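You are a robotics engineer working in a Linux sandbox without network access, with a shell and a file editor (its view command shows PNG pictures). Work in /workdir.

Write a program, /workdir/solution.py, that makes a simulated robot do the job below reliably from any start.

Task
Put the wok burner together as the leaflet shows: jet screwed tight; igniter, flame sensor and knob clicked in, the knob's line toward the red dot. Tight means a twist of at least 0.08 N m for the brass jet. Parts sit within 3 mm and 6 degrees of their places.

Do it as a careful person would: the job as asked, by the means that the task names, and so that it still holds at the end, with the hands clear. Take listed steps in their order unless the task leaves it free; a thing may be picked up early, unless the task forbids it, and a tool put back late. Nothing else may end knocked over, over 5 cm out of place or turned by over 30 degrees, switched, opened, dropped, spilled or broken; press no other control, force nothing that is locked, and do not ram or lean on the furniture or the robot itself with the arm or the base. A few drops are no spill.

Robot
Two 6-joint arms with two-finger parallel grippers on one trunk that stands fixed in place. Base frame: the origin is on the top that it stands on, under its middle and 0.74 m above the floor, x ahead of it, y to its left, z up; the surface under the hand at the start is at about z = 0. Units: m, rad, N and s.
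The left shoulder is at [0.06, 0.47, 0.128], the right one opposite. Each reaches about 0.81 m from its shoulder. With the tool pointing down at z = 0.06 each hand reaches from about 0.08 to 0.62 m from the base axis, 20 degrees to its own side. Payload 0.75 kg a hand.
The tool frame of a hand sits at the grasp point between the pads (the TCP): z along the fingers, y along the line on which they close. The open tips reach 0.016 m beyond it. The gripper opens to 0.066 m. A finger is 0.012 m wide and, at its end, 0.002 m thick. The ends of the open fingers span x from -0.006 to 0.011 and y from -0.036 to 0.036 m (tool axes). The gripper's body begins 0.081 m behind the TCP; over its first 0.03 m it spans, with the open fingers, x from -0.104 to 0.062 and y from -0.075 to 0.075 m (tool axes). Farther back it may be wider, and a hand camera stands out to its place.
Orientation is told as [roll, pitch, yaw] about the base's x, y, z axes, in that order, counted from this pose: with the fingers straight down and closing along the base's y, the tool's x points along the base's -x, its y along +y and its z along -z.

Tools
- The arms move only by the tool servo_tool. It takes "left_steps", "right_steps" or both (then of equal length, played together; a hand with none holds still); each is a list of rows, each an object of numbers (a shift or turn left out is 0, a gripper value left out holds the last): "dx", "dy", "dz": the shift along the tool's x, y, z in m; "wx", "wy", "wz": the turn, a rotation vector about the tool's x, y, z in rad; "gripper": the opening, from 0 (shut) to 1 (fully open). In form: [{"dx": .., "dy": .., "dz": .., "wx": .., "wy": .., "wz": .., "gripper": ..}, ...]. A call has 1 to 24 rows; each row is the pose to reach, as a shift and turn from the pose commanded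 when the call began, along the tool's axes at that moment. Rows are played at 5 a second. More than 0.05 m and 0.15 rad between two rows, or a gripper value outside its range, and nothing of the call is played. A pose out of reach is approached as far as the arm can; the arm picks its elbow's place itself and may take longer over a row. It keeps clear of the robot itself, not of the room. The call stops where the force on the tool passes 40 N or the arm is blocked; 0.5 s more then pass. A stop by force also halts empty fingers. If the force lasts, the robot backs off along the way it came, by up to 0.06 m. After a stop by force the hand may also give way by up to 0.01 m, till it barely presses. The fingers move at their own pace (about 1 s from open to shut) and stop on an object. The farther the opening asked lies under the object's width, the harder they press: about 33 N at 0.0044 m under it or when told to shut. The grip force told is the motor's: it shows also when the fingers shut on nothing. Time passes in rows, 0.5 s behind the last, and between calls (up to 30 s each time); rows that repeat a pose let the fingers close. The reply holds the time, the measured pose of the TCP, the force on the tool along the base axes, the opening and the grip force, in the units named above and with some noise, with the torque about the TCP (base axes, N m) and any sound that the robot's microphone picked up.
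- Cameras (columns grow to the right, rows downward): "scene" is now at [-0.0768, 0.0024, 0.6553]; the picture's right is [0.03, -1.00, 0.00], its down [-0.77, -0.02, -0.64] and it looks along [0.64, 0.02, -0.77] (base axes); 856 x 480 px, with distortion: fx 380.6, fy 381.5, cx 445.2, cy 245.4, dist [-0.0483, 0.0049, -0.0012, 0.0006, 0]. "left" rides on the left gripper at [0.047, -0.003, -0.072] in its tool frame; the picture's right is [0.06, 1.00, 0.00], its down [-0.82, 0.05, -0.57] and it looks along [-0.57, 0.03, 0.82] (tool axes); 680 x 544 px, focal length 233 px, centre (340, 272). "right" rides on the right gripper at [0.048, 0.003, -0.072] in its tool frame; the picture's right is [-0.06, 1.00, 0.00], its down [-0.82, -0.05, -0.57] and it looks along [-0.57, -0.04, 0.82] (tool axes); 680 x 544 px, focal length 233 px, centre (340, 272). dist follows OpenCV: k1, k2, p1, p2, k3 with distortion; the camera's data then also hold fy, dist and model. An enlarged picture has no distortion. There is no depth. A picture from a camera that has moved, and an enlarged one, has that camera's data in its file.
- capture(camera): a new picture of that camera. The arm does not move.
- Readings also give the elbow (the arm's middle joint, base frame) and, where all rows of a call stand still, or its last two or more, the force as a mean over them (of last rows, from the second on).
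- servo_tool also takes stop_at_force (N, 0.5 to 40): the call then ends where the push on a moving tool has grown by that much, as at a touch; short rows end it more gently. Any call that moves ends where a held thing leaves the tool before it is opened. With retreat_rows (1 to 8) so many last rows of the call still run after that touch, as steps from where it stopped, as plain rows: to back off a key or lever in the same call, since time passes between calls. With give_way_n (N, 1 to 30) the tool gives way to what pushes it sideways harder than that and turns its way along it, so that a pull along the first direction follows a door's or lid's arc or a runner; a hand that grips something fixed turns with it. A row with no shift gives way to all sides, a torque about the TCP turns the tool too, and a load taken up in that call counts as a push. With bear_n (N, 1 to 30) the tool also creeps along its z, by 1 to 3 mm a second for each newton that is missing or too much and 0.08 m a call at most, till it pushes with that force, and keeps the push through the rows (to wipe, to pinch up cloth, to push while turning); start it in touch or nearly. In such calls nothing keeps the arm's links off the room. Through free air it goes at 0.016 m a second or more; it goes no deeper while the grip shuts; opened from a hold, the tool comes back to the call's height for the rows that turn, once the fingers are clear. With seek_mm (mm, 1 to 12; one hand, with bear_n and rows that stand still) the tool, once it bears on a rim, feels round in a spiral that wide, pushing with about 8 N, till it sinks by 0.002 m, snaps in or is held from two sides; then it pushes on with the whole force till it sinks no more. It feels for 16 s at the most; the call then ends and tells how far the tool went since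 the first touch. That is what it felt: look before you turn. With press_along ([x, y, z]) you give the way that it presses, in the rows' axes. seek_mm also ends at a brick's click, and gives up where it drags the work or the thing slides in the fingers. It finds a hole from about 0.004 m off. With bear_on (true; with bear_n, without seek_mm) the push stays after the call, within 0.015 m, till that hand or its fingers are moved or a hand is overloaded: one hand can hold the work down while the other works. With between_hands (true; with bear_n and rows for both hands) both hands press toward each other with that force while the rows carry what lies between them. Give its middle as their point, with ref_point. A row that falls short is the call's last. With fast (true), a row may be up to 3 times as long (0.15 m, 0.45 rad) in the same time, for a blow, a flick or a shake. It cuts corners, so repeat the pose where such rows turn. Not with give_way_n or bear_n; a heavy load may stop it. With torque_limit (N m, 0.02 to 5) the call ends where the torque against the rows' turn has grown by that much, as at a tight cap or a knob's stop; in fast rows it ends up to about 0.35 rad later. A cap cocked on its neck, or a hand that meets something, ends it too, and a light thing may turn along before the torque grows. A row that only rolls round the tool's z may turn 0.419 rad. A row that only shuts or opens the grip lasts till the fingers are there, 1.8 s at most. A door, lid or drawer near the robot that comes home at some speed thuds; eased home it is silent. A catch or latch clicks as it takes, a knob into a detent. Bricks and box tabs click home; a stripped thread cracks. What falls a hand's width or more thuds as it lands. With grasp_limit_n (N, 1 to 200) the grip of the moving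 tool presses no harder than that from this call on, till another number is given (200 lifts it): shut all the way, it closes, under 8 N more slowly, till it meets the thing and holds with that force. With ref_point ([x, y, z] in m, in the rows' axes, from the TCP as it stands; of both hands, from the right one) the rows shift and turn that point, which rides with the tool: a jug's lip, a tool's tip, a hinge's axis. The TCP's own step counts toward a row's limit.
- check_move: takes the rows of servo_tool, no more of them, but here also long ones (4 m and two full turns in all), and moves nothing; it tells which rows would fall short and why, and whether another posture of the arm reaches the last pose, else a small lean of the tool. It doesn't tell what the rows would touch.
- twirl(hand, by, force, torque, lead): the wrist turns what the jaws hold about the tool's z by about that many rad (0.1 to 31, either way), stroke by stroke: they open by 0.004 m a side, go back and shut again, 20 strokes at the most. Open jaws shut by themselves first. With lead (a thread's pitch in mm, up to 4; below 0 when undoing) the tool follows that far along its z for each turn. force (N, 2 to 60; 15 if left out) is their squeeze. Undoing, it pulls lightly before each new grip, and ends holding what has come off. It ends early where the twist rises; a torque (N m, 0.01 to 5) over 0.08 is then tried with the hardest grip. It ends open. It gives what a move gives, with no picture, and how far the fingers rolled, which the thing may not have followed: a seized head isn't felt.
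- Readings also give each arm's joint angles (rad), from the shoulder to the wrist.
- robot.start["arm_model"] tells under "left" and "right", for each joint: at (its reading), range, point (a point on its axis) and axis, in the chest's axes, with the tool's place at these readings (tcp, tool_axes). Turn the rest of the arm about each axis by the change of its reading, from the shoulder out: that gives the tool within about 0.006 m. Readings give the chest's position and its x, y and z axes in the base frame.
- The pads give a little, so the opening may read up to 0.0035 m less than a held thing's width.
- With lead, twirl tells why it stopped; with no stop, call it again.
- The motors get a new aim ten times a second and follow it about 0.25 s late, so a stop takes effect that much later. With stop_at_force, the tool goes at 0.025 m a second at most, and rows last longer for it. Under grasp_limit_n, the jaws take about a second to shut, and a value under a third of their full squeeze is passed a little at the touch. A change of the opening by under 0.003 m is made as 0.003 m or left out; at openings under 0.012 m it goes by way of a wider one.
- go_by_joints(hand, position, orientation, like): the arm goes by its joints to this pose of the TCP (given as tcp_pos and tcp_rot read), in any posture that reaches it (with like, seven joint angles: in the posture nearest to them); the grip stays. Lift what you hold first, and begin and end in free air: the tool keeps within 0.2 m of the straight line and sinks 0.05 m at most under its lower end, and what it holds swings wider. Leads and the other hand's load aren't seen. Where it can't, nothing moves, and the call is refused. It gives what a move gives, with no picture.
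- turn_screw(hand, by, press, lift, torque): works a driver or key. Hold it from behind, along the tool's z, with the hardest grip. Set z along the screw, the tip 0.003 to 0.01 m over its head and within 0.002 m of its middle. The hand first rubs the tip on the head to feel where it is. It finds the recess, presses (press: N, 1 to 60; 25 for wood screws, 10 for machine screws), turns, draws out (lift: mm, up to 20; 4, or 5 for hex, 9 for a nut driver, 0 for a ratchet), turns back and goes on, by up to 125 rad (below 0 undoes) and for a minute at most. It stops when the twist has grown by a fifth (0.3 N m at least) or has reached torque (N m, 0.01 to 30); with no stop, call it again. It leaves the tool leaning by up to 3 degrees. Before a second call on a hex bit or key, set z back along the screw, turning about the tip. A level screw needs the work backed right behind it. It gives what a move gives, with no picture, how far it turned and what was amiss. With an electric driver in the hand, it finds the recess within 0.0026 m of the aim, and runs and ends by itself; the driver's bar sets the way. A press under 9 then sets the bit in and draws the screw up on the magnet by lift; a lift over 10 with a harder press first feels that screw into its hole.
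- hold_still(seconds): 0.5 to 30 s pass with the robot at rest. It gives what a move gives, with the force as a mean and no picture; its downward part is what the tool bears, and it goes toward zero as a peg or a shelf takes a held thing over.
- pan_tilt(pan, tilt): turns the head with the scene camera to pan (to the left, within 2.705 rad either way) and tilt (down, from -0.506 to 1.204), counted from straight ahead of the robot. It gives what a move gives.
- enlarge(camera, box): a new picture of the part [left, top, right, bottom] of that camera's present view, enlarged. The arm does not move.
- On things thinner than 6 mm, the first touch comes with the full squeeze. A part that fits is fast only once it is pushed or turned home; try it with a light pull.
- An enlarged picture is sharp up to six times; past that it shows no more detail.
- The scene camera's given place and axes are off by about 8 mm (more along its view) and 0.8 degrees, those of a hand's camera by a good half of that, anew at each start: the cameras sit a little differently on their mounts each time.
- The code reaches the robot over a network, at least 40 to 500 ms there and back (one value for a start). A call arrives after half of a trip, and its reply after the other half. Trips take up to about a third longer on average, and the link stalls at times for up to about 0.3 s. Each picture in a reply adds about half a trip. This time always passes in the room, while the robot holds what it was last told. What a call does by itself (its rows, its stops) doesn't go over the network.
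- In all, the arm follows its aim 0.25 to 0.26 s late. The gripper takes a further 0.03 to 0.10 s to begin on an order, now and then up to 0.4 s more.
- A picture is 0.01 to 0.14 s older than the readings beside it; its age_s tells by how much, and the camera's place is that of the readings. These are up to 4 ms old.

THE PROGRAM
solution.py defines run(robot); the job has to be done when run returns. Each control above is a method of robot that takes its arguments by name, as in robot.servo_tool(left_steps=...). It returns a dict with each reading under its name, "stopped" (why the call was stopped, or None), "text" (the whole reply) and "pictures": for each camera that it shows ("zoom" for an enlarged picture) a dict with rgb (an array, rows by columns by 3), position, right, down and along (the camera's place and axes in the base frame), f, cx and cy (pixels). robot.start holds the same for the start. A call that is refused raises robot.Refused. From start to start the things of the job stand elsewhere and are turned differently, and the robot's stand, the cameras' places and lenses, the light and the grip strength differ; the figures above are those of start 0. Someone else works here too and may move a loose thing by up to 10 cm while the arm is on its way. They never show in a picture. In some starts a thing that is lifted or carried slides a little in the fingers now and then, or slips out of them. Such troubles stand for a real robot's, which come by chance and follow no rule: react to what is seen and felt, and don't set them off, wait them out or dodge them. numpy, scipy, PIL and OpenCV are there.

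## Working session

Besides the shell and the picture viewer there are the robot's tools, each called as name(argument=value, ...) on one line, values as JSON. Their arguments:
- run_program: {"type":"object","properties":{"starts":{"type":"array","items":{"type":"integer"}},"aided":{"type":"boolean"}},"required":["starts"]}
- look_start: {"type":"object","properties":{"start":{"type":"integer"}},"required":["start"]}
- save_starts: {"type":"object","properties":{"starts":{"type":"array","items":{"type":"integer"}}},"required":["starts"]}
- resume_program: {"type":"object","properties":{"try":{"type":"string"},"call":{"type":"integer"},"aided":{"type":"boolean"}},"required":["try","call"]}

Start 0 reads:
t: 0.0
left_tcp_pos: [0.3241, 0.1434, 0.2439]
left_tcp_rot: [0.011, 0.005, 0.002]
left_ft_force: [0.3, -0.5, -0.2]
left_torque: [0.01, 0.0, 0.01]
left_width: 0.066
left_gripper_force: 0.1
left_joint angles: [0.892, 0.223, 0.0, 1.227, -0.002, 1.703, 0.892]
left_elbow: [0.1378, 0.3731, 0.4069]
right_tcp_pos: [0.3246, -0.1418, 0.2437]
right_tcp_rot: [-0.01, 0.007, 0.0]
right_ft_force: [-0.6, -0.5, 0.1]
right_torque: [0.01, 0.0, 0.03]
right_width: 0.066
right_gripper_force: 0.0
right_joint angles: [0.894, 0.232, 0.0, 1.215, 0.0, 1.709, 0.892]
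right_elbow: [0.1391, -0.371, 0.4061]
chest position: [-0.0001, 0.0001, 0.1279]
chest axes: [[1.0, -0.0003, 0.0], [0.0003, 1.0, 0.0], [0.0, 0.0, 1.0]]
head pan, tilt: [0.03, 0.881]
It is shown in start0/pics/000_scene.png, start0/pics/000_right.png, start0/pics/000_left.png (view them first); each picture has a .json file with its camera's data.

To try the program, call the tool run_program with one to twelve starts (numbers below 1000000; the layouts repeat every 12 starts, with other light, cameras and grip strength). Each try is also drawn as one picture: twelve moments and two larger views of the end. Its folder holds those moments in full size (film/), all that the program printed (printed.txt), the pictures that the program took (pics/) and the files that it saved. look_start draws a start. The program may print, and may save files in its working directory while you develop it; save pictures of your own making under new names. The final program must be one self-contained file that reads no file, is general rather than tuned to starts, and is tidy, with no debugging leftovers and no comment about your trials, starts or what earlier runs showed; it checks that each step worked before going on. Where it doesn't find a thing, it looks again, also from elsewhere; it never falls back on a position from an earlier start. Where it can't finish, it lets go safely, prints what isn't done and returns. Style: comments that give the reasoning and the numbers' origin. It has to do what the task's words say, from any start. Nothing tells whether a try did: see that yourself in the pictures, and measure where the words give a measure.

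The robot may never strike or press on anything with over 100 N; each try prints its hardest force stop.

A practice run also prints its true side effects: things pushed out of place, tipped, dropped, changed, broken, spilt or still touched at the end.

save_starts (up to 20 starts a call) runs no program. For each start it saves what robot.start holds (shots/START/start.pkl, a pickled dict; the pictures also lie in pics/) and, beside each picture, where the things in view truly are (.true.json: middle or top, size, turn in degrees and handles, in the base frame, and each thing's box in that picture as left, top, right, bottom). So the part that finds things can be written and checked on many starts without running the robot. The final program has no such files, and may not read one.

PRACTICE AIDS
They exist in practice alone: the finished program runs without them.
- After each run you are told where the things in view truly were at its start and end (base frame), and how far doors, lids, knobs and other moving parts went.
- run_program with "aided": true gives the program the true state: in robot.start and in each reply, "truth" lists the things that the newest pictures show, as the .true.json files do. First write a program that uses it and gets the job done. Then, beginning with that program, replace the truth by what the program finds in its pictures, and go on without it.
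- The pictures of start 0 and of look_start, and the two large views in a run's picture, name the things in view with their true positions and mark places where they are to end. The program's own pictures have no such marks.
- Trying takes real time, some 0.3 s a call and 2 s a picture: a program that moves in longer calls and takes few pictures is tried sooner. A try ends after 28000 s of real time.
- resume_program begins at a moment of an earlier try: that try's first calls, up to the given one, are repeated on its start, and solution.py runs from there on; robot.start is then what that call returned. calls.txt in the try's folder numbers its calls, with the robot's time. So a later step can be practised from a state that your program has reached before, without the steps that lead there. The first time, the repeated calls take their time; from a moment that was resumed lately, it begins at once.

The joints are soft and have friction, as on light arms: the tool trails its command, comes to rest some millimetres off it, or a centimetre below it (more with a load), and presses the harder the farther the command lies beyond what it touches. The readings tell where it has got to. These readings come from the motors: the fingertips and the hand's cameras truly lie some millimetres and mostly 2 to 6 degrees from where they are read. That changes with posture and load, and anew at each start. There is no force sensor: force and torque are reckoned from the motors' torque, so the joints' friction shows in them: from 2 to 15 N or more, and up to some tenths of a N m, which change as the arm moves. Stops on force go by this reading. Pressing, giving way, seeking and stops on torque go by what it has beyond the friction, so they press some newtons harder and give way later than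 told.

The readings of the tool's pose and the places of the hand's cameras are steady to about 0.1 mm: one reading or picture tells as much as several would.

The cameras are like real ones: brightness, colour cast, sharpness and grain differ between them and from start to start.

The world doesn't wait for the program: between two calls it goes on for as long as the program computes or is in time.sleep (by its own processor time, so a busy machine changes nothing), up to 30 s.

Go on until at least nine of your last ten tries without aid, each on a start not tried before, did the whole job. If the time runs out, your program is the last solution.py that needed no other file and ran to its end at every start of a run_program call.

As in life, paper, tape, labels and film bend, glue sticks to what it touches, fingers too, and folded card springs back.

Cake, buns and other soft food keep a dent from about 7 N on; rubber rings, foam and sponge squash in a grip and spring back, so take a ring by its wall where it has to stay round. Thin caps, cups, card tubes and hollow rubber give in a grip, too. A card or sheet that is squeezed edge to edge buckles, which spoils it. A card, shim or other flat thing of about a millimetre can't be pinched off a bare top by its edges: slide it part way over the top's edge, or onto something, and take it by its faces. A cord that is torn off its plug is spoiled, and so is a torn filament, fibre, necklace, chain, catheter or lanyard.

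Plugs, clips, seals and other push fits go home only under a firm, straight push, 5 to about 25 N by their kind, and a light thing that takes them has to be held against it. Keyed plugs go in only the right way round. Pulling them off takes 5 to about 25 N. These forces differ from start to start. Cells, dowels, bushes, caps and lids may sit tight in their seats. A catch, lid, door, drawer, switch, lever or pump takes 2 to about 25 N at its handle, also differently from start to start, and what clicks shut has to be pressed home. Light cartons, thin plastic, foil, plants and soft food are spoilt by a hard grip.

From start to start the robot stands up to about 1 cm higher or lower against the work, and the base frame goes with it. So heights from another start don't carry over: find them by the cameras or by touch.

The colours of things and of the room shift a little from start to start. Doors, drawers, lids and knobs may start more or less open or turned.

```bash
cd /workdir && ls -laR . | head -50 && cat start0/pics/*.json; nproc; free -g; python3 -c "import sys, cv2, scipy, numpy; print(sys.version, cv2.__version__, scipy.__version__, numpy.__version__)"
```

```text
.:
total 16
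drwxr-xr-x  4 agent agent 4096 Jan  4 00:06 .
drwxr-xr-x 22 root  root  4096 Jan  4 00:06 ..
drwxr-xr-x  2 agent agent 4096 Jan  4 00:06 pics
drwxr-xr-x  3 agent agent 4096 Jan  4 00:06 start0

./pics:
total 8
drwxr-xr-x 2 agent agent 4096 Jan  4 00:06 .
drwxr-xr-x 4 agent agent 4096 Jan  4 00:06 ..

./start0:
total 12
drwxr-xr-x 3 agent agent 4096 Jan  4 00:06 .
drwxr-xr-x 4 agent agent 4096 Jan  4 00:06 ..
drwxr-xr-x 2 agent agent 4096 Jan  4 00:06 pics

./start0/pics:
total 1756
drwxr-xr-x 2 agent agent   4096 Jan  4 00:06 .
drwxr-xr-x 3 agent agent   4096 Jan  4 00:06 ..
-rw-r--r-- 1 agent agent    196 Jan  1  1970 000_left.json
-rw-r--r-- 1 agent agent 519386 Jan  1  1970 000_left.png
-rw-r--r-- 1 agent agent    200 Jan  1  1970 000_right.json
-rw-r--r-- 1 agent agent 569295 Jan  1  1970 000_right.png
-rw-r--r-- 1 agent agent    278 Jan  1  1970 000_scene.json
-rw-r--r-- 1 agent agent 686869 Jan  1  1970 000_scene.png
{"position": [0.2765, 0.1388, 0.3145], "right": [-0.0608, 0.9981, 0.0101], "down": [0.8198, 0.0442, 0.571], "along": [0.5695, 0.043, -0.8209], "f": 233.3, "cx": 340.0, "cy": 272.0, "age_s": 0.088}{"position": [0.2798, -0.139, 0.3159], "right": [0.0594, 0.9981, -0.0116], "down": [0.8207, -0.0422, 0.5699], "along": [0.5684, -0.0435, -0.8216], "f": 233.3, "cx": 340.0, "cy": 272.0, "age_s": 0.097}{"position": [-0.0768, 0.0024, 0.6553], "right": [0.0289, -0.9996, 0.0], "down": [-0.7712, -0.0223, -0.6362], "along": [0.6359, 0.0184, -0.7716], "f": 380.6, "cx": 445.2, "cy": 245.4, "fy": 381.5, "dist": [-0.0483, 0.0049, -0.0012, 0.0006, 0], "model": "radial", "age_s": 0.082}2
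               total        used        free      shared  buff/cache   available
Mem:               3           0           3           0           0           3
Swap:              0           0           0
3.13.15 (main, Aug  5 2026, 12:25:43) [GCC 15.3.0] 4.12.0 1.16.1 2.3.5
```

View /workdir/start0/pics/000_scene.png

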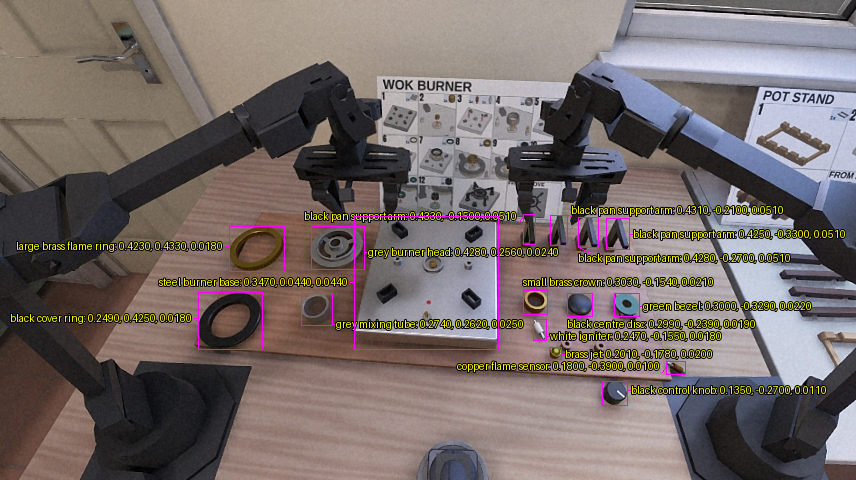

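View /workdir/start0/pics/000_right.png

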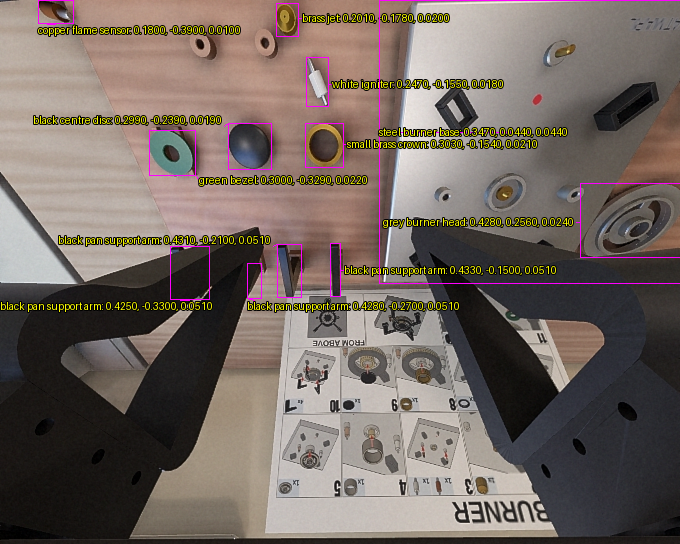

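View /workdir/start0/pics/000_left.png

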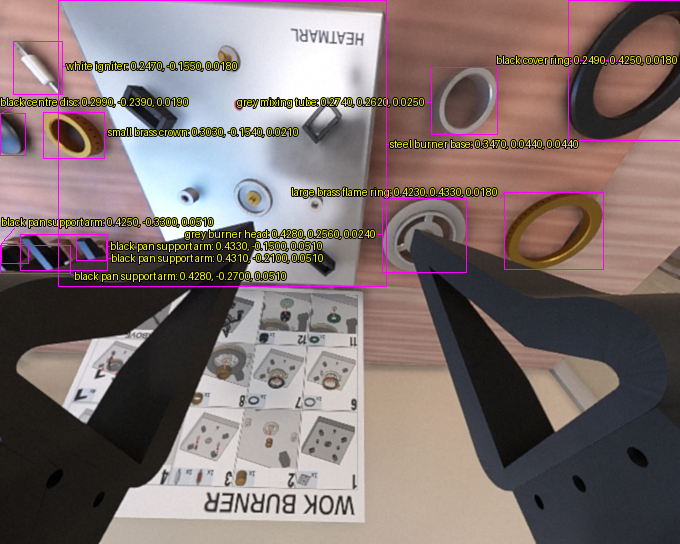

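save_starts(starts=[0,1,2,3,4,5,6,7,8,9,10,11])

```text
shots/0: start.pkl, pics/000_scene.true.json, pics/000_right.true.json, pics/000_left.true.json
shots/1: start.pkl, pics/000_scene.true.json, pics/000_right.true.json, pics/000_left.true.json
shots/2: start.pkl, pics/000_scene.true.json, pics/000_right.true.json, pics/000_left.true.json
shots/3: start.pkl, pics/000_scene.true.json, pics/000_right.true.json, pics/000_left.true.json
shots/4: start.pkl, pics/000_scene.true.json, pics/000_right.true.json, pics/000_left.true.json
shots/5: start.pkl, pics/000_scene.true.json, pics/000_right.true.json, pics/000_left.true.json
shots/6: start.pkl, pics/000_scene.true.json, pics/000_right.true.json, pics/000_left.true.json
shots/7: start.pkl, pics/000_scene.true.json, pics/000_right.true.json, pics/000_left.true.json
shots/8: start.pkl, pics/000_scene.true.json, pics/000_right.true.json, pics/000_left.true.json
shots/9: start.pkl, pics/000_scene.true.json, pics/000_right.true.json, pics/000_left.true.json
shots/10: start.pkl, pics/000_scene.true.json, pics/000_right.true.json, pics/000_left.true.json
shots/11: start.pkl, pics/000_scene.true.json, pics/000_right.true.json, pics/000_left.true.json
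```

```bash
cd /workdir && ls -la shots/0 shots/0/pics && cat shots/0/pics/000_scene.true.json && python3 -c "
import pickle, numpy as np
d=pickle.load(open('shots/0/start.pkl','rb'))
for k,v in d.items():
    if k=='pictures':
        for c,p in v.items():
            print(c,{a:(b if a!='rgb' else b.shape) for a,b in p.items()})
    else: print(k,':',v)
"
```

```text
shots/0:
total 3388
drwxr-xr-x  3 agent agent    4096 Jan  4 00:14 .
drwxr-xr-x 14 agent agent    4096 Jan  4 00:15 ..
drwxr-xr-x  2 agent agent    4096 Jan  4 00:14 pics
-rw-r--r--  1 agent agent 3456960 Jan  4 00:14 start.pkl

shots/0/pics:
total 1772
drwxr-xr-x 2 agent agent   4096 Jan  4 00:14 .
drwxr-xr-x 3 agent agent   4096 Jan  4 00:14 ..
-rw-r--r-- 1 agent agent    196 Jan  1  1970 000_left.json
-rw-r--r-- 1 agent agent 513485 Jan  1  1970 000_left.png
-rw-r--r-- 1 agent agent   2743 Jan  1  1970 000_left.true.json
-rw-r--r-- 1 agent agent    200 Jan  1  1970 000_right.json
-rw-r--r-- 1 agent agent 570953 Jan  1  1970 000_right.png
-rw-r--r-- 1 agent agent   2754 Jan  1  1970 000_right.true.json
-rw-r--r-- 1 agent agent    278 Jan  1  1970 000_scene.json
-rw-r--r-- 1 agent agent 692009 Jan  1  1970 000_scene.png
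-rw-r--r-- 1 agent agent   2881 Jan  1  1970 000_scene.true.json
{"time_s": 0.0, "things": [{"name": "grey mixing tube", "centre": [0.274, 0.262, 0.025], "size": [0.052, 0.052, 0.026], "yaw": -40.0, "tilt": 0, "foot_top_z": [0.012, 0.038], "box": [301, 293, 332, 325]}, {"name": "grey burner head", "centre": [0.428, 0.256, 0.024], "size": [0.112, 0.112, 0.024], "yaw": -93.0, "tilt": 0, "foot_top_z": [0.012, 0.035], "box": [311, 226, 364, 269]}, {"name": "large brass flame ring", "centre": [0.423, 0.433, 0.018], "size": [0.112, 0.112, 0.013], "yaw": 141.0, "tilt": 0, "foot_top_z": [0.012, 0.025], "box": [229, 226, 284, 271]}, {"name": "black cover ring", "centre": [0.249, 0.425, 0.018], "size": [0.116, 0.116, 0.012], "yaw": 109.0, "tilt": 0, "foot_top_z": [0.012, 0.024], "box": [198, 292, 262, 349]}, {"name": "small brass crown", "centre": [0.303, -0.154, 0.021], "size": [0.042, 0.042, 0.018], "yaw": -93.0, "tilt": 0, "foot_top_z": [0.012, 0.03], "box": [523, 290, 547, 314]}, {"name": "black centre disc", "centre": [0.299, -0.239, 0.019], "size": [0.046, 0.046, 0.014], "yaw": -93.0, "tilt": 0, "foot_top_z": [0.012, 0.025], "box": [567, 293, 592, 316]}, {"name": "black pan support arm", "centre": [0.433, -0.15, 0.051], "size": [0.074, 0.01, 0.078], "yaw": -3.0, "tilt": 0, "foot_top_z": [0.012, 0.09], "box": [523, 214, 535, 244]}, {"name": "black pan support arm", "centre": [0.431, -0.21, 0.051], "size": [0.074, 0.01, 0.078], "yaw": -3.0, "tilt": 0, "foot_top_z": [0.012, 0.09], "box": [550, 215, 567, 245]}, {"name": "black pan support arm", "centre": [0.428, -0.27, 0.051], "size": [0.074, 0.01, 0.078], "yaw": -3.0, "tilt": 0, "foot_top_z": [0.012, 0.09], "box": [578, 217, 598, 247]}, {"name": "black pan support arm", "centre": [0.425, -0.33, 0.051], "size": [0.074, 0.01, 0.078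], "yaw": -3.0, "tilt": 0, "foot_top_z": [0.012, 0.09], "box": [606, 218, 629, 249]}, {"name": "green bezel", "centre": [0.3, -0.329, 0.022], "size": [0.046, 0.046, 0.005], "yaw": -93.0, "tilt": 0, "foot_top_z": [0.02, 0.025], "box": [614, 293, 639, 316]}, {"name": "brass jet", "centre": [0.201, -0.178, 0.02], "size": [0.018, 0.018, 0.017], "yaw": -89.0, "tilt": 0, "foot_top_z": [0.012, 0.029], "box": [549, 347, 561, 359]}, {"name": "white igniter", "centre": [0.247, -0.155, 0.018], "size": [0.012, 0.012, 0.041], "yaw": -96.0, "tilt": 90, "foot_top_z": [0.012, 0.024], "box": [533, 319, 546, 340]}, {"name": "copper flame sensor", "centre": [0.18, -0.39, 0.01], "size": [0.012, 0.012, 0.041], "yaw": -96.0, "tilt": 114, "foot_top_z": [-0.005, 0.024], "box": [666, 361, 685, 374]}, {"name": "black control knob", "centre": [0.135, -0.27, 0.011], "size": [0.034, 0.034, 0.022], "yaw": 133.0, "tilt": 0, "foot_top_z": [0.0, 0.022], "box": [602, 381, 627, 405]}, {"name": "steel burner base", "centre": [0.347, 0.044, 0.044], "size": [0.25, 0.275, 0.064], "yaw": -93.0, "tilt": 0, "foot_top_z": [0.012, 0.076], "box": [354, 216, 498, 349]}]}stopped : None
text : t: 0.0
left_tcp_pos: [0.3241, 0.1434, 0.2439]
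left_tcp_rot: [0.011, 0.005, 0.002]
left_ft_force: [0.3, -0.5, -0.2]
left_torque: [0.01, 0.0, 0.01]
left_width: 0.066
left_gripper_force: 0.1
left_joint angles: [0.892, 0.223, 0.0, 1.227, -0.002, 1.703, 0.892]
left_elbow: [0.1378, 0.3731, 0.4069]
right_tcp_pos: [0.3246, -0.1418, 0.2437]
right_tcp_rot: [-0.01, 0.007, 0.0]
right_ft_force: [-0.6, -0.5, 0.1]
right_torque: [0.01, 0.0, 0.03]
right_width: 0.066
right_gripper_force: 0.0
right_joint angles: [0.894, 0.232, 0.0, 1.215, 0.0, 1.709, 0.892]
right_elbow: [0.1391, -0.371, 0.4061]
chest position: [-0.0001, 0.0001, 0.1279]
chest axes: [[1.0, -0.0003, 0.0], [0.0003, 1.0, 0.0], [0.0, 0.0, 1.0]]
head pan, tilt: [0.03, 0.881]
t : 0.0
left_tcp_pos : [0.3241, 0.1434, 0.2439]
left_tcp_rot : [0.011, 0.005, 0.002]
left_ft_force : [0.3, -0.5, -0.2]
left_torque : [0.01, 0.0, 0.01]
left_width : 0.066
left_gripper_force : 0.1
left_joint angles : [0.892, 0.223, 0.0, 1.227, -0.002, 1.703, 0.892]
left_elbow : [0.1378, 0.3731, 0.4069]
right_tcp_pos : [0.3246, -0.1418, 0.2437]
right_tcp_rot : [-0.01, 0.007, 0.0]
right_ft_force : [-0.6, -0.5, 0.1]
right_torque : [0.01, 0.0, 0.03]
right_width : 0.066
right_gripper_force : 0.0
right_joint angles : [0.894, 0.232, 0.0, 1.215, 0.0, 1.709, 0.892]
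right_elbow : [0.1391, -0.371, 0.4061]
chest position : [-0.0001, 0.0001, 0.1279]
chest axes : [[1.0, -0.0003, 0.0], [0.0003, 1.0, 0.0], [0.0, 0.0, 1.0]]
head pan, tilt : [0.03, 0.881]
scene {'position': array([-0.0768,  0.0024,  0.6553]), 'right': array([ 0.0289, -0.9996,  0.    ]), 'down': array([-0.7712, -0.0223, -0.6362]), 'along': array([ 0.6359,  0.0184, -0.7716]), 'f': 380.6, 'cx': 445.2, 'cy': 245.4, 'fy': 381.5, 'dist': array([-0.0483,  0.0049, -0.0012,  0.0006,  0.    ]), 'model': 'radial', 'age_s': 0.082, 'rgb': (480, 856, 3)}
right {'position': array([ 0.2798, -0.139 ,  0.3159]), 'right': array([ 0.0594,  0.9981, -0.0116]), 'down': array([ 0.8207, -0.0422,  0.5699]), 'along': array([ 0.5684, -0.0435, -0.8216]), 'f': 233.3, 'cx': 340.0, 'cy': 272.0, 'age_s': 0.097, 'rgb': (544, 680, 3)}
left {'position': array([0.2765, 0.1388, 0.3145]), 'right': array([-0.0608,  0.9981,  0.0101]), 'down': array([0.8198, 0.0442, 0.571 ]), 'along': array([ 0.5695,  0.043 , -0.8209]), 'f': 233.3, 'cx': 340.0, 'cy': 272.0, 'age_s': 0.088, 'rgb': (544, 680, 3)}
arm_model : {'left': {'at': [0.89151, 0.22375, 0.0, 1.22609, -0.00122, 1.70379, 0.89169], 'range': [[-3.05433, 3.05433], [-1.81514, 1.22173], [0.0, 0.0], [0.03491, 3.10669], [-3.05433, 3.05433], [-1.8326, 2.19911], [-3.05433, 3.05433]], 'point': [[0.06, 0.47, -0.048], [0.06, 0.47, 0.0], [0.06, 0.47, 0.0], [0.1383, 0.373, 0.2793], [0.263, 0.2186, 0.3035], [0.3254, 0.1413, 0.3155], [0.3247, 0.1424, 0.2108]], 'axis': [[0.0, 0.0, -1.0], [0.778, 0.6283, 0.0], [0.0, 0.0, 0.0], [0.778, 0.6283, 0.0], [-0.6237, 0.7723, -0.1206], [0.7779, 0.6284, 0.0013], [0.0066, -0.0102, 0.9999]], 'slides': [False, False, False, False, False, False, False], 'tcp': [0.3242, 0.1434, 0.1158], 'tool_axes': [[-1.0, -0.0011, 0.0058], [-0.0011, 0.9999, 0.0102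], [-0.0058, 0.0102, -0.9999]]}, 'right': {'at': [0.89291, 0.23143, 0.0, 1.2151, -0.0007, 1.70885, 0.89169], 'range': [[-3.05433, 3.05433], [-1.81514, 1.22173], [0.0, 0.0], [0.03491, 3.10669], [-3.05433, 3.05433], [-1.8326, 2.19911], [-3.05433, 3.05433]], 'point': [[0.06, -0.47, -0.048], [0.06, -0.47, 0.0], [0.06, -0.47, 0.0], [0.1395, -0.3713, 0.2784], [0.264, -0.2167, 0.3032], [0.3262, -0.1394, 0.3156], [0.3253, -0.1406, 0.2108]], 'axis': [[0.0, 0.0, 1.0], [-0.7789, 0.6271, 0.0], [0.0, 0.0, 0.0], [-0.7789, 0.6271, 0.0], [0.6223, 0.7729, 0.1239], [-0.7789, 0.6272, -0.0007], [-0.0081, -0.0112, -0.9999]], 'slides': [False, False, False, False, False, False, False], 'tcp': [0.3246, -0.1416, 0.1158], 'tool_axes': [[-1.0, -0.0003, 0.0073], [-0.0003, 0.9999, -0.0112], [-0.0073, -0.0112, -0.9999]]}}
```

```bash
cd /workdir && python3 -c "
import json
for s in range(12):
    print('--- start',s)
    seen={}
    for c in ['scene','left','right']:
        for t in json.load(open(f'shots/{s}/pics/000_{c}.true.json'))['things']:
            seen[(t['name'],tuple(t.get('centre',t.get('top'))))]=t
    for t in seen.values():
        print('  %-24s'%t['name'],t.get('centre'),t['size'],t['yaw'],t['tilt'],t['foot_top_z'], {k:v for k,v in t.items() if k not in('name','centre','size','yaw','tilt','foot_top_z','box')})
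"
python3 -c "
from PIL import Image
for k in range(3):
    W=Image.new('RGB',(856*2,480*2))
    for i in range(4):
        W.paste(Image.open(f'/workdir/shots/{k*4+i}/pics/000_scene.png'),((i%2)*856,(i//2)*480))
    W.save(f'/tmp/m{k}.png')
"
```

```text
--- start 0
  grey mixing tube         [0.274, 0.262, 0.025] [0.052, 0.052, 0.026] -40.0 0 [0.012, 0.038] {}
  grey burner head         [0.428, 0.256, 0.024] [0.112, 0.112, 0.024] -93.0 0 [0.012, 0.035] {}
  large brass flame ring   [0.423, 0.433, 0.018] [0.112, 0.112, 0.013] 141.0 0 [0.012, 0.025] {}
  black cover ring         [0.249, 0.425, 0.018] [0.116, 0.116, 0.012] 109.0 0 [0.012, 0.024] {}
  small brass crown        [0.303, -0.154, 0.021] [0.042, 0.042, 0.018] -93.0 0 [0.012, 0.03] {}
  black centre disc        [0.299, -0.239, 0.019] [0.046, 0.046, 0.014] -93.0 0 [0.012, 0.025] {}
  black pan support arm    [0.433, -0.15, 0.051] [0.074, 0.01, 0.078] -3.0 0 [0.012, 0.09] {}
  black pan support arm    [0.431, -0.21, 0.051] [0.074, 0.01, 0.078] -3.0 0 [0.012, 0.09] {}
  black pan support arm    [0.428, -0.27, 0.051] [0.074, 0.01, 0.078] -3.0 0 [0.012, 0.09] {}
  black pan support arm    [0.425, -0.33, 0.051] [0.074, 0.01, 0.078] -3.0 0 [0.012, 0.09] {}
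  green bezel              [0.3, -0.329, 0.022] [0.046, 0.046, 0.005] -93.0 0 [0.02, 0.025] {}
  brass jet                [0.201, -0.178, 0.02] [0.018, 0.018, 0.017] -89.0 0 [0.012, 0.029] {}
  white igniter            [0.247, -0.155, 0.018] [0.012, 0.012, 0.041] -96.0 90 [0.012, 0.024] {}
  copper flame sensor      [0.18, -0.39, 0.01] [0.012, 0.012, 0.041] -96.0 114 [-0.005, 0.024] {}
  black control knob       [0.135, -0.27, 0.011] [0.034, 0.034, 0.022] 133.0 0 [0.0, 0.022] {}
  steel burner base        [0.347, 0.044, 0.044] [0.25, 0.275, 0.064] -93.0 0 [0.012, 0.076] {}
--- start 1
  grey mixing tube         [0.161, 0.212, 0.014] [0.052, 0.052, 0.026] 65.0 17 [-0.009, 0.036] {}
  grey burner head         [0.421, 0.197, 0.017] [0.112, 0.112, 0.024] -88.0 0 [0.006, 0.029] {}
  large brass flame ring   [0.371, 0.375, 0.012] [0.112, 0.112, 0.013] 107.0 0 [0.006, 0.019] {}
  black cover ring         [0.222, 0.336, 0.012] [0.116, 0.116, 0.012] 82.0 0 [0.006, 0.018] {}
  small brass crown        [0.334, -0.199, 0.015] [0.042, 0.042, 0.018] 172.0 0 [0.006, 0.024] {}
  black centre disc        [0.371, -0.3, 0.012] [0.046, 0.046, 0.014] 41.0 0 [0.006, 0.019] {}
  black pan support arm    [0.462, -0.207, 0.045] [0.074, 0.01, 0.078] 2.0 0 [0.006, 0.084] {}
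  black pan support arm    [0.464, -0.267, 0.045] [0.074, 0.01, 0.078] 2.0 0 [0.006, 0.084] {}
  black pan support arm    [0.466, -0.327, 0.045] [0.074, 0.01, 0.078] 2.0 0 [0.006, 0.084] {}
  black pan support arm    [0.469, -0.387, 0.045] [0.074, 0.01, 0.078] 2.0 0 [0.006, 0.084] {}
  green bezel              [0.344, -0.397, 0.016] [0.046, 0.046, 0.005] -88.0 0 [0.014, 0.019] {}
  brass jet                [0.164, -0.091, 0.002] [0.018, 0.018, 0.017] -74.0 180 [-0.006, 0.011] {}
  white igniter            [0.327, -0.443, 0.012] [0.012, 0.012, 0.041] 12.0 90 [0.005, 0.019] {}
  copper flame sensor      [0.18, -0.323, 0.0] [0.012, 0.012, 0.041] 136.0 90 [-0.006, 0.006] {}
  black control knob       [0.268, -0.467, 0.012] [0.034, 0.034, 0.022] 96.0 29 [-0.007, 0.03] {}
  steel burner base        [0.359, -0.021, 0.038] [0.25, 0.275, 0.064] -88.0 0 [0.006, 0.07] {}
--- start 2
  grey mixing tube         [0.267, 0.302, 0.024] [0.052, 0.052, 0.026] 159.0 0 [0.011, 0.037] {}
  grey burner head         [0.425, 0.302, 0.022] [0.112, 0.112, 0.024] -89.0 0 [0.011, 0.034] {}
  large brass flame ring   [0.489, 0.467, 0.017] [0.112, 0.112, 0.013] -153.0 0 [0.011, 0.024] {}
  black cover ring         [0.266, 0.454, 0.017] [0.116, 0.116, 0.012] -52.0 0 [0.011, 0.023] {}
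  small brass crown        [0.329, -0.115, 0.02] [0.042, 0.042, 0.018] -89.0 0 [0.011, 0.029] {}
  black centre disc        [0.348, -0.189, 0.017] [0.046, 0.046, 0.014] -51.0 0 [0.011, 0.024] {}
  black pan support arm    [0.459, -0.102, 0.05] [0.074, 0.01, 0.078] 1.0 0 [0.011, 0.089] {}
  black pan support arm    [0.46, -0.162, 0.05] [0.074, 0.01, 0.078] 1.0 0 [0.011, 0.089] {}
  black pan support arm    [0.462, -0.222, 0.05] [0.074, 0.01, 0.078] 1.0 0 [0.011, 0.089] {}
  black pan support arm    [0.463, -0.282, 0.05] [0.074, 0.01, 0.078] 1.0 0 [0.011, 0.089] {}
  green bezel              [0.338, -0.29, 0.021] [0.046, 0.046, 0.005] -89.0 0 [0.019, 0.024] {}
  brass jet                [0.155, -0.137, 0.007] [0.018, 0.018, 0.017] 17.0 0 [-0.001, 0.016] {}
  white igniter            [0.17, -0.135, 0.005] [0.012, 0.012, 0.041] 0.0 90 [-0.002, 0.011] {}
  copper flame sensor      [0.175, -0.347, 0.005] [0.012, 0.012, 0.041] 48.0 90 [-0.001, 0.011] {}
  black control knob       [0.206, -0.276, 0.022] [0.034, 0.034, 0.022] 116.0 0 [0.011, 0.033] {}
  steel burner base        [0.36, 0.086, 0.043] [0.25, 0.275, 0.064] -89.0 0 [0.011, 0.075] {}
--- start 3
  grey mixing tube         [0.125, 0.181, 0.004] [0.052, 0.052, 0.026] -59.0 0 [-0.009, 0.017] {}
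  grey burner head         [0.389, 0.187, 0.014] [0.112, 0.112, 0.024] -161.0 0 [0.003, 0.026] {}
  large brass flame ring   [0.373, 0.344, 0.009] [0.112, 0.112, 0.013] -2.0 0 [0.003, 0.016] {}
  black cover ring         [0.171, 0.301, 0.009] [0.116, 0.116, 0.012] 17.0 0 [0.003, 0.015] {}
  small brass crown        [0.52, -0.441, 0.012] [0.042, 0.042, 0.018] 125.0 0 [0.003, 0.021] {}
  black centre disc        [0.374, -0.334, 0.009] [0.046, 0.046, 0.014] -151.0 0 [0.003, 0.016] {}
  black pan support arm    [0.457, -0.207, 0.042] [0.074, 0.01, 0.078] 5.0 0 [0.003, 0.081] {}
  black pan support arm    [0.462, -0.267, 0.042] [0.074, 0.01, 0.078] 5.0 0 [0.003, 0.081] {}
  black pan support arm    [0.467, -0.327, 0.042] [0.074, 0.01, 0.078] 5.0 0 [0.003, 0.081] {}
  black pan support arm    [0.472, -0.387, 0.042] [0.074, 0.01, 0.078] 5.0 0 [0.003, 0.081] {}
  green bezel              [0.348, -0.403, 0.013] [0.046, 0.046, 0.005] -85.0 0 [0.011, 0.016] {}
  brass jet                [0.161, -0.27, -0.001] [0.018, 0.018, 0.017] -174.0 0 [-0.009, 0.008] {}
  white igniter            [0.2, -0.22, 0.009] [0.012, 0.012, 0.041] -46.0 90 [0.003, 0.015] {}
  copper flame sensor      [0.304, -0.418, 0.01] [0.012, 0.012, 0.041] -177.0 82 [0.001, 0.019] {}
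  black control knob       [0.273, -0.328, 0.014] [0.034, 0.034, 0.022] -160.0 0 [0.003, 0.025] {}
  steel burner base        [0.345, -0.026, 0.035] [0.25, 0.275, 0.064] -85.0 0 [0.003, 0.067] {}
--- start 4
  grey mixing tube         [0.252, 0.313, 0.018] [0.052, 0.052, 0.026] 97.0 0 [0.005, 0.031] {}
  grey burner head         [0.473, 0.225, 0.017] [0.112, 0.112, 0.024] -97.0 0 [0.005, 0.029] {}
  large brass flame ring   [0.59, 0.39, 0.01] [0.112, 0.112, 0.013] 46.0 10 [-0.011, 0.03] {}
  black cover ring         [0.355, 0.432, 0.011] [0.116, 0.116, 0.012] -103.0 0 [0.005, 0.017] {}
  small brass crown        [0.3, -0.42, 0.009] [0.042, 0.042, 0.018] 40.0 21 [-0.01, 0.028] {}
  black centre disc        [0.309, -0.259, 0.012] [0.046, 0.046, 0.014] -97.0 0 [0.005, 0.019] {}
  black pan support arm    [0.449, -0.18, 0.044] [0.074, 0.01, 0.078] -7.0 0 [0.005, 0.083] {}
  black pan support arm    [0.442, -0.24, 0.044] [0.074, 0.01, 0.078] -7.0 0 [0.005, 0.083] {}
  black pan support arm    [0.435, -0.299, 0.044] [0.074, 0.01, 0.078] -7.0 0 [0.005, 0.083] {}
  black pan support arm    [0.428, -0.359, 0.044] [0.074, 0.01, 0.078] -7.0 0 [0.005, 0.083] {}
  green bezel              [0.303, -0.349, 0.016] [0.046, 0.046, 0.005] -97.0 0 [0.013, 0.018] {}
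  brass jet                [0.264, -0.214, 0.014] [0.018, 0.018, 0.017] -154.0 0 [0.005, 0.022] {}
  white igniter            [0.208, -0.139, 0.011] [0.012, 0.012, 0.041] -3.0 90 [0.005, 0.017] {}
  copper flame sensor      [0.186, -0.249, 0.011] [0.012, 0.012, 0.041] 55.0 90 [0.005, 0.017] {}
  black control knob       [0.139, -0.349, 0.004] [0.034, 0.034, 0.022] 35.0 0 [-0.007, 0.015] {}
  steel burner base        [0.377, 0.02, 0.037] [0.25, 0.275, 0.064] -97.0 0 [0.005, 0.069] {}
--- start 5
  grey mixing tube         [0.237, 0.244, 0.02] [0.052, 0.052, 0.026] 160.0 0 [0.007, 0.033] {}
  grey burner head         [0.507, 0.25, 0.019] [0.112, 0.112, 0.024] -84.0 0 [0.007, 0.031] {}
  large brass flame ring   [0.456, 0.452, 0.014] [0.112, 0.112, 0.013] -3.0 0 [0.007, 0.02] {}
  black cover ring         [0.244, 0.378, 0.013] [0.116, 0.116, 0.012] -12.0 0 [0.007, 0.019] {}
  small brass crown        [0.336, -0.152, 0.016] [0.042, 0.042, 0.018] -92.0 0 [0.007, 0.025] {}
  black centre disc        [0.346, -0.259, 0.014] [0.046, 0.046, 0.014] 132.0 0 [0.007, 0.021] {}
  black pan support arm    [0.466, -0.148, 0.046] [0.074, 0.01, 0.078] -2.0 0 [0.007, 0.085] {}
  black pan support arm    [0.463, -0.208, 0.046] [0.074, 0.01, 0.078] -2.0 0 [0.007, 0.085] {}
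  black pan support arm    [0.461, -0.268, 0.046] [0.074, 0.01, 0.078] -2.0 0 [0.007, 0.085] {}
  black pan support arm    [0.458, -0.328, 0.046] [0.074, 0.01, 0.078] -2.0 0 [0.007, 0.085] {}
  green bezel              [0.333, -0.327, 0.018] [0.046, 0.046, 0.005] -92.0 0 [0.015, 0.02] {}
  brass jet                [0.188, -0.072, 0.004] [0.018, 0.018, 0.017] 153.0 0 [-0.005, 0.012] {}
  white igniter            [0.166, -0.148, 0.001] [0.012, 0.012, 0.041] 30.0 90 [-0.005, 0.007] {}
  copper flame sensor      [0.184, -0.387, 0.001] [0.012, 0.012, 0.041] -14.0 90 [-0.005, 0.007] {}
  black control knob       [0.144, -0.329, 0.006] [0.034, 0.034, 0.022] 5.0 0 [-0.005, 0.017] {}
  steel burner base        [0.378, 0.046, 0.039] [0.25, 0.275, 0.064] -92.0 0 [0.007, 0.071] {}
--- start 6
  grey mixing tube         [0.143, 0.23, 0.012] [0.052, 0.052, 0.026] 108.0 0 [-0.001, 0.025] {}
  grey burner head         [0.343, 0.323, 0.022] [0.112, 0.112, 0.024] -1.0 0 [0.011, 0.034] {}
  large brass flame ring   [0.508, 0.477, 0.017] [0.112, 0.112, 0.013] -125.0 0 [0.011, 0.024] {}
  black cover ring         [0.306, 0.531, 0.016] [0.116, 0.116, 0.012] -164.0 16 [-0.01, 0.041] {}
  small brass crown        [0.328, -0.102, 0.02] [0.042, 0.042, 0.018] -89.0 0 [0.011, 0.029] {}
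  black centre disc        [0.379, -0.17, 0.017] [0.046, 0.046, 0.014] 30.0 0 [0.011, 0.024] {}
  black pan support arm    [0.457, -0.09, 0.05] [0.074, 0.01, 0.078] 1.0 0 [0.011, 0.089] {}
  black pan support arm    [0.458, -0.15, 0.05] [0.074, 0.01, 0.078] 1.0 0 [0.011, 0.089] {}
  black pan support arm    [0.459, -0.21, 0.05] [0.074, 0.01, 0.078] 1.0 0 [0.011, 0.089] {}
  black pan support arm    [0.46, -0.27, 0.05] [0.074, 0.01, 0.078] 1.0 0 [0.011, 0.089] {}
  green bezel              [0.335, -0.277, 0.021] [0.046, 0.046, 0.005] -89.0 0 [0.019, 0.024] {}
  brass jet                [0.178, 0.013, 0.007] [0.018, 0.018, 0.017] -158.0 0 [-0.001, 0.016] {}
  white igniter            [0.276, -0.177, 0.017] [0.012, 0.012, 0.041] -70.0 90 [0.011, 0.023] {}
  copper flame sensor      [0.18, -0.233, 0.005] [0.012, 0.012, 0.041] 129.0 90 [-0.001, 0.011] {}
  black control knob       [0.156, -0.321, 0.01] [0.034, 0.034, 0.022] -116.0 0 [-0.001, 0.021] {}
  steel burner base        [0.359, 0.099, 0.043] [0.25, 0.275, 0.064] -89.0 0 [0.011, 0.075] {}
--- start 7
  grey mixing tube         [0.174, 0.269, 0.004] [0.052, 0.052, 0.026] -121.0 0 [-0.009, 0.017] {}
  grey burner head         [0.447, 0.259, 0.014] [0.112, 0.112, 0.024] -96.0 0 [0.003, 0.026] {}
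  large brass flame ring   [0.475, 0.446, 0.009] [0.112, 0.112, 0.013] 164.0 0 [0.003, 0.016] {}
  black cover ring         [0.298, 0.418, 0.009] [0.116, 0.116, 0.012] 139.0 0 [0.003, 0.015] {}
  small brass crown        [0.352, -0.369, 0.012] [0.042, 0.042, 0.018] 149.0 0 [0.003, 0.021] {}
  black centre disc        [0.295, -0.168, 0.009] [0.046, 0.046, 0.014] -172.0 0 [0.003, 0.016] {}
  black pan support arm    [0.432, -0.147, 0.042] [0.074, 0.01, 0.078] -6.0 0 [0.003, 0.081] {}
  black pan support arm    [0.426, -0.206, 0.042] [0.074, 0.01, 0.078] -6.0 0 [0.003, 0.081] {}
  black pan support arm    [0.42, -0.266, 0.042] [0.074, 0.01, 0.078] -6.0 0 [0.003, 0.081] {}
  black pan support arm    [0.414, -0.326, 0.042] [0.074, 0.01, 0.078] -6.0 0 [0.003, 0.081] {}
  green bezel              [0.289, -0.319, 0.013] [0.046, 0.046, 0.005] -96.0 0 [0.011, 0.016] {}
  brass jet                [0.148, -0.121, -0.001] [0.018, 0.018, 0.017] 115.0 0 [-0.009, 0.008] {}
  white igniter            [0.272, -0.229, 0.009] [0.012, 0.012, 0.041] 5.0 90 [0.003, 0.015] {}
  copper flame sensor      [0.174, -0.278, 0.009] [0.012, 0.012, 0.041] 139.0 90 [0.003, 0.015] {}
  black control knob       [0.134, -0.221, 0.002] [0.034, 0.034, 0.022] 69.0 0 [-0.009, 0.013] {}
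  steel burner base        [0.355, 0.052, 0.035] [0.25, 0.275, 0.064] -96.0 0 [0.003, 0.067] {}
--- start 8
  grey mixing tube         [0.143, 0.229, 0.005] [0.052, 0.052, 0.026] 78.0 0 [-0.008, 0.018] {}
  grey burner head         [0.465, 0.279, 0.016] [0.112, 0.112, 0.024] -6.0 0 [0.004, 0.027] {}
  large brass flame ring   [0.528, 0.453, 0.009] [0.112, 0.112, 0.013] 53.0 11 [-0.012, 0.03] {}
  black cover ring         [0.312, 0.399, 0.01] [0.116, 0.116, 0.012] -65.0 0 [0.004, 0.016] {}
  small brass crown        [0.333, -0.14, 0.013] [0.042, 0.042, 0.018] -89.0 0 [0.004, 0.022] {}
  black centre disc        [0.525, -0.379, 0.004] [0.046, 0.046, 0.014] -67.0 30 [-0.016, 0.025] {}
  black pan support arm    [0.463, -0.128, 0.043] [0.074, 0.01, 0.078] 1.0 0 [0.004, 0.082] {}
  black pan support arm    [0.464, -0.188, 0.043] [0.074, 0.01, 0.078] 1.0 0 [0.004, 0.082] {}
  black pan support arm    [0.465, -0.248, 0.043] [0.074, 0.01, 0.078] 1.0 0 [0.004, 0.082] {}
  black pan support arm    [0.466, -0.308, 0.043] [0.074, 0.01, 0.078] 1.0 0 [0.004, 0.082] {}
  green bezel              [0.341, -0.315, 0.014] [0.046, 0.046, 0.005] -89.0 0 [0.012, 0.017] {}
  brass jet                [0.225, -0.184, 0.012] [0.018, 0.018, 0.017] 39.0 0 [0.004, 0.021] {}
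  white igniter            [0.217, -0.121, 0.01] [0.012, 0.012, 0.041] -41.0 90 [0.003, 0.017] {}
  copper flame sensor      [0.157, -0.228, -0.002] [0.012, 0.012, 0.041] 111.0 90 [-0.008, 0.004] {}
  black control knob       [0.178, -0.358, 0.003] [0.034, 0.034, 0.022] -38.0 0 [-0.008, 0.014] {}
  steel burner base        [0.364, 0.06, 0.036] [0.25, 0.275, 0.064] -89.0 0 [0.004, 0.068] {}
--- start 9
  grey mixing tube         [0.245, 0.158, 0.019] [0.052, 0.052, 0.026] -122.0 0 [0.006, 0.032] {}
  grey burner head         [0.441, 0.2, 0.018] [0.112, 0.112, 0.024] -86.0 0 [0.006, 0.03] {}
  large brass flame ring   [0.512, 0.383, 0.012] [0.112, 0.112, 0.013] -59.0 12 [-0.006, 0.03] {}
  black cover ring         [0.225, 0.392, 0.012] [0.116, 0.116, 0.012] 140.0 0 [0.006, 0.018] {}
  small brass crown        [0.597, -0.366, 0.01] [0.042, 0.042, 0.018] -174.0 21 [-0.006, 0.026] {}
  black centre disc        [0.413, -0.281, 0.013] [0.046, 0.046, 0.014] 68.0 0 [0.006, 0.02] {}
  black pan support arm    [0.495, -0.203, 0.045] [0.074, 0.01, 0.078] 4.0 0 [0.006, 0.084] {}
  black pan support arm    [0.499, -0.262, 0.045] [0.074, 0.01, 0.078] 4.0 0 [0.006, 0.084] {}
  black pan support arm    [0.504, -0.322, 0.045] [0.074, 0.01, 0.078] 4.0 0 [0.006, 0.084] {}
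  black pan support arm    [0.508, -0.382, 0.045] [0.074, 0.01, 0.078] 4.0 0 [0.006, 0.084] {}
  green bezel              [0.384, -0.396, 0.017] [0.046, 0.046, 0.005] -86.0 0 [0.014, 0.019] {}
  brass jet                [0.238, -0.226, 0.015] [0.018, 0.018, 0.017] 97.0 0 [0.006, 0.023] {}
  white igniter            [0.185, -0.2, 0.0] [0.012, 0.012, 0.041] 27.0 90 [-0.006, 0.006] {}
  copper flame sensor      [0.2, -0.401, 0.0] [0.012, 0.012, 0.041] -142.0 90 [-0.006, 0.006] {}
  black control knob       [0.278, -0.457, 0.017] [0.034, 0.034, 0.022] -72.0 0 [0.006, 0.028] {}
  steel burner base        [0.386, -0.02, 0.038] [0.25, 0.275, 0.064] -86.0 0 [0.006, 0.07] {}
--- start 10
  grey mixing tube         [0.22, 0.256, 0.024] [0.052, 0.052, 0.026] -13.0 0 [0.011, 0.037] {}
  grey burner head         [0.449, 0.295, 0.023] [0.112, 0.112, 0.024] -92.0 0 [0.011, 0.034] {}
  large brass flame ring   [0.497, 0.463, 0.017] [0.112, 0.112, 0.013] 180.0 0 [0.011, 0.024] {}
  black cover ring         [0.336, 0.485, 0.017] [0.116, 0.116, 0.012] 33.0 0 [0.011, 0.023] {}
  small brass crown        [0.328, -0.116, 0.02] [0.042, 0.042, 0.018] -92.0 0 [0.011, 0.029] {}
  black centre disc        [0.366, -0.202, 0.018] [0.046, 0.046, 0.014] 148.0 0 [0.011, 0.024] {}
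  black pan support arm    [0.458, -0.111, 0.05] [0.074, 0.01, 0.078] -2.0 0 [0.011, 0.089] {}
  black pan support arm    [0.456, -0.171, 0.05] [0.074, 0.01, 0.078] -2.0 0 [0.011, 0.089] {}
  black pan support arm    [0.454, -0.231, 0.05] [0.074, 0.01, 0.078] -2.0 0 [0.011, 0.089] {}
  black pan support arm    [0.451, -0.291, 0.05] [0.074, 0.01, 0.078] -2.0 0 [0.011, 0.089] {}
  green bezel              [0.326, -0.291, 0.021] [0.046, 0.046, 0.005] -92.0 0 [0.019, 0.024] {}
  brass jet                [0.16, -0.088, 0.007] [0.018, 0.018, 0.017] -130.0 0 [-0.001, 0.016] {}
  white igniter            [0.179, -0.18, 0.005] [0.012, 0.012, 0.041] -68.0 90 [-0.001, 0.011] {}
  copper flame sensor      [0.209, -0.363, 0.005] [0.012, 0.012, 0.041] -47.0 90 [-0.001, 0.011] {}
  black control knob       [0.163, -0.311, 0.01] [0.034, 0.034, 0.022] 105.0 0 [-0.001, 0.021] {}
  steel burner base        [0.37, 0.083, 0.043] [0.25, 0.275, 0.064] -92.0 0 [0.011, 0.075] {}
--- start 11
  grey mixing tube         [0.268, 0.142, 0.016] [0.052, 0.052, 0.026] -45.0 0 [0.003, 0.029] {}
  grey burner head         [0.389, 0.184, 0.014] [0.112, 0.112, 0.024] -165.0 0 [0.003, 0.026] {}
  large brass flame ring   [0.417, 0.336, 0.009] [0.112, 0.112, 0.013] 180.0 0 [0.003, 0.016] {}
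  black cover ring         [0.265, 0.359, 0.009] [0.116, 0.116, 0.012] 96.0 0 [0.003, 0.015] {}
  small brass crown        [0.326, -0.237, 0.012] [0.042, 0.042, 0.018] -86.0 0 [0.003, 0.021] {}
  black centre disc        [0.561, -0.435, 0.0] [0.046, 0.046, 0.014] 59.0 11 [-0.013, 0.012] {}
  black pan support arm    [0.455, -0.218, 0.042] [0.074, 0.01, 0.078] 4.0 0 [0.003, 0.081] {}
  black pan support arm    [0.459, -0.278, 0.042] [0.074, 0.01, 0.078] 4.0 0 [0.003, 0.081] {}
  black pan support arm    [0.463, -0.338, 0.042] [0.074, 0.01, 0.078] 4.0 0 [0.003, 0.081] {}
  black pan support arm    [0.467, -0.398, 0.042] [0.074, 0.01, 0.078] 4.0 0 [0.003, 0.081] {}
  green bezel              [0.343, -0.411, 0.013] [0.046, 0.046, 0.005] -86.0 0 [0.011, 0.016] {}
  brass jet                [0.205, -0.309, 0.011] [0.018, 0.018, 0.017] 73.0 0 [0.003, 0.02] {}
  white igniter            [0.212, -0.233, 0.009] [0.012, 0.012, 0.041] -43.0 90 [0.003, 0.015] {}
  copper flame sensor      [0.154, -0.372, -0.003] [0.012, 0.012, 0.041] -178.0 90 [-0.009, 0.003] {}
  black control knob       [0.231, -0.47, 0.014] [0.034, 0.034, 0.022] -76.0 0 [0.003, 0.025] {}
  steel burner base        [0.346, -0.035, 0.035] [0.25, 0.275, 0.064] -86.0 0 [0.003, 0.067] {}
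```

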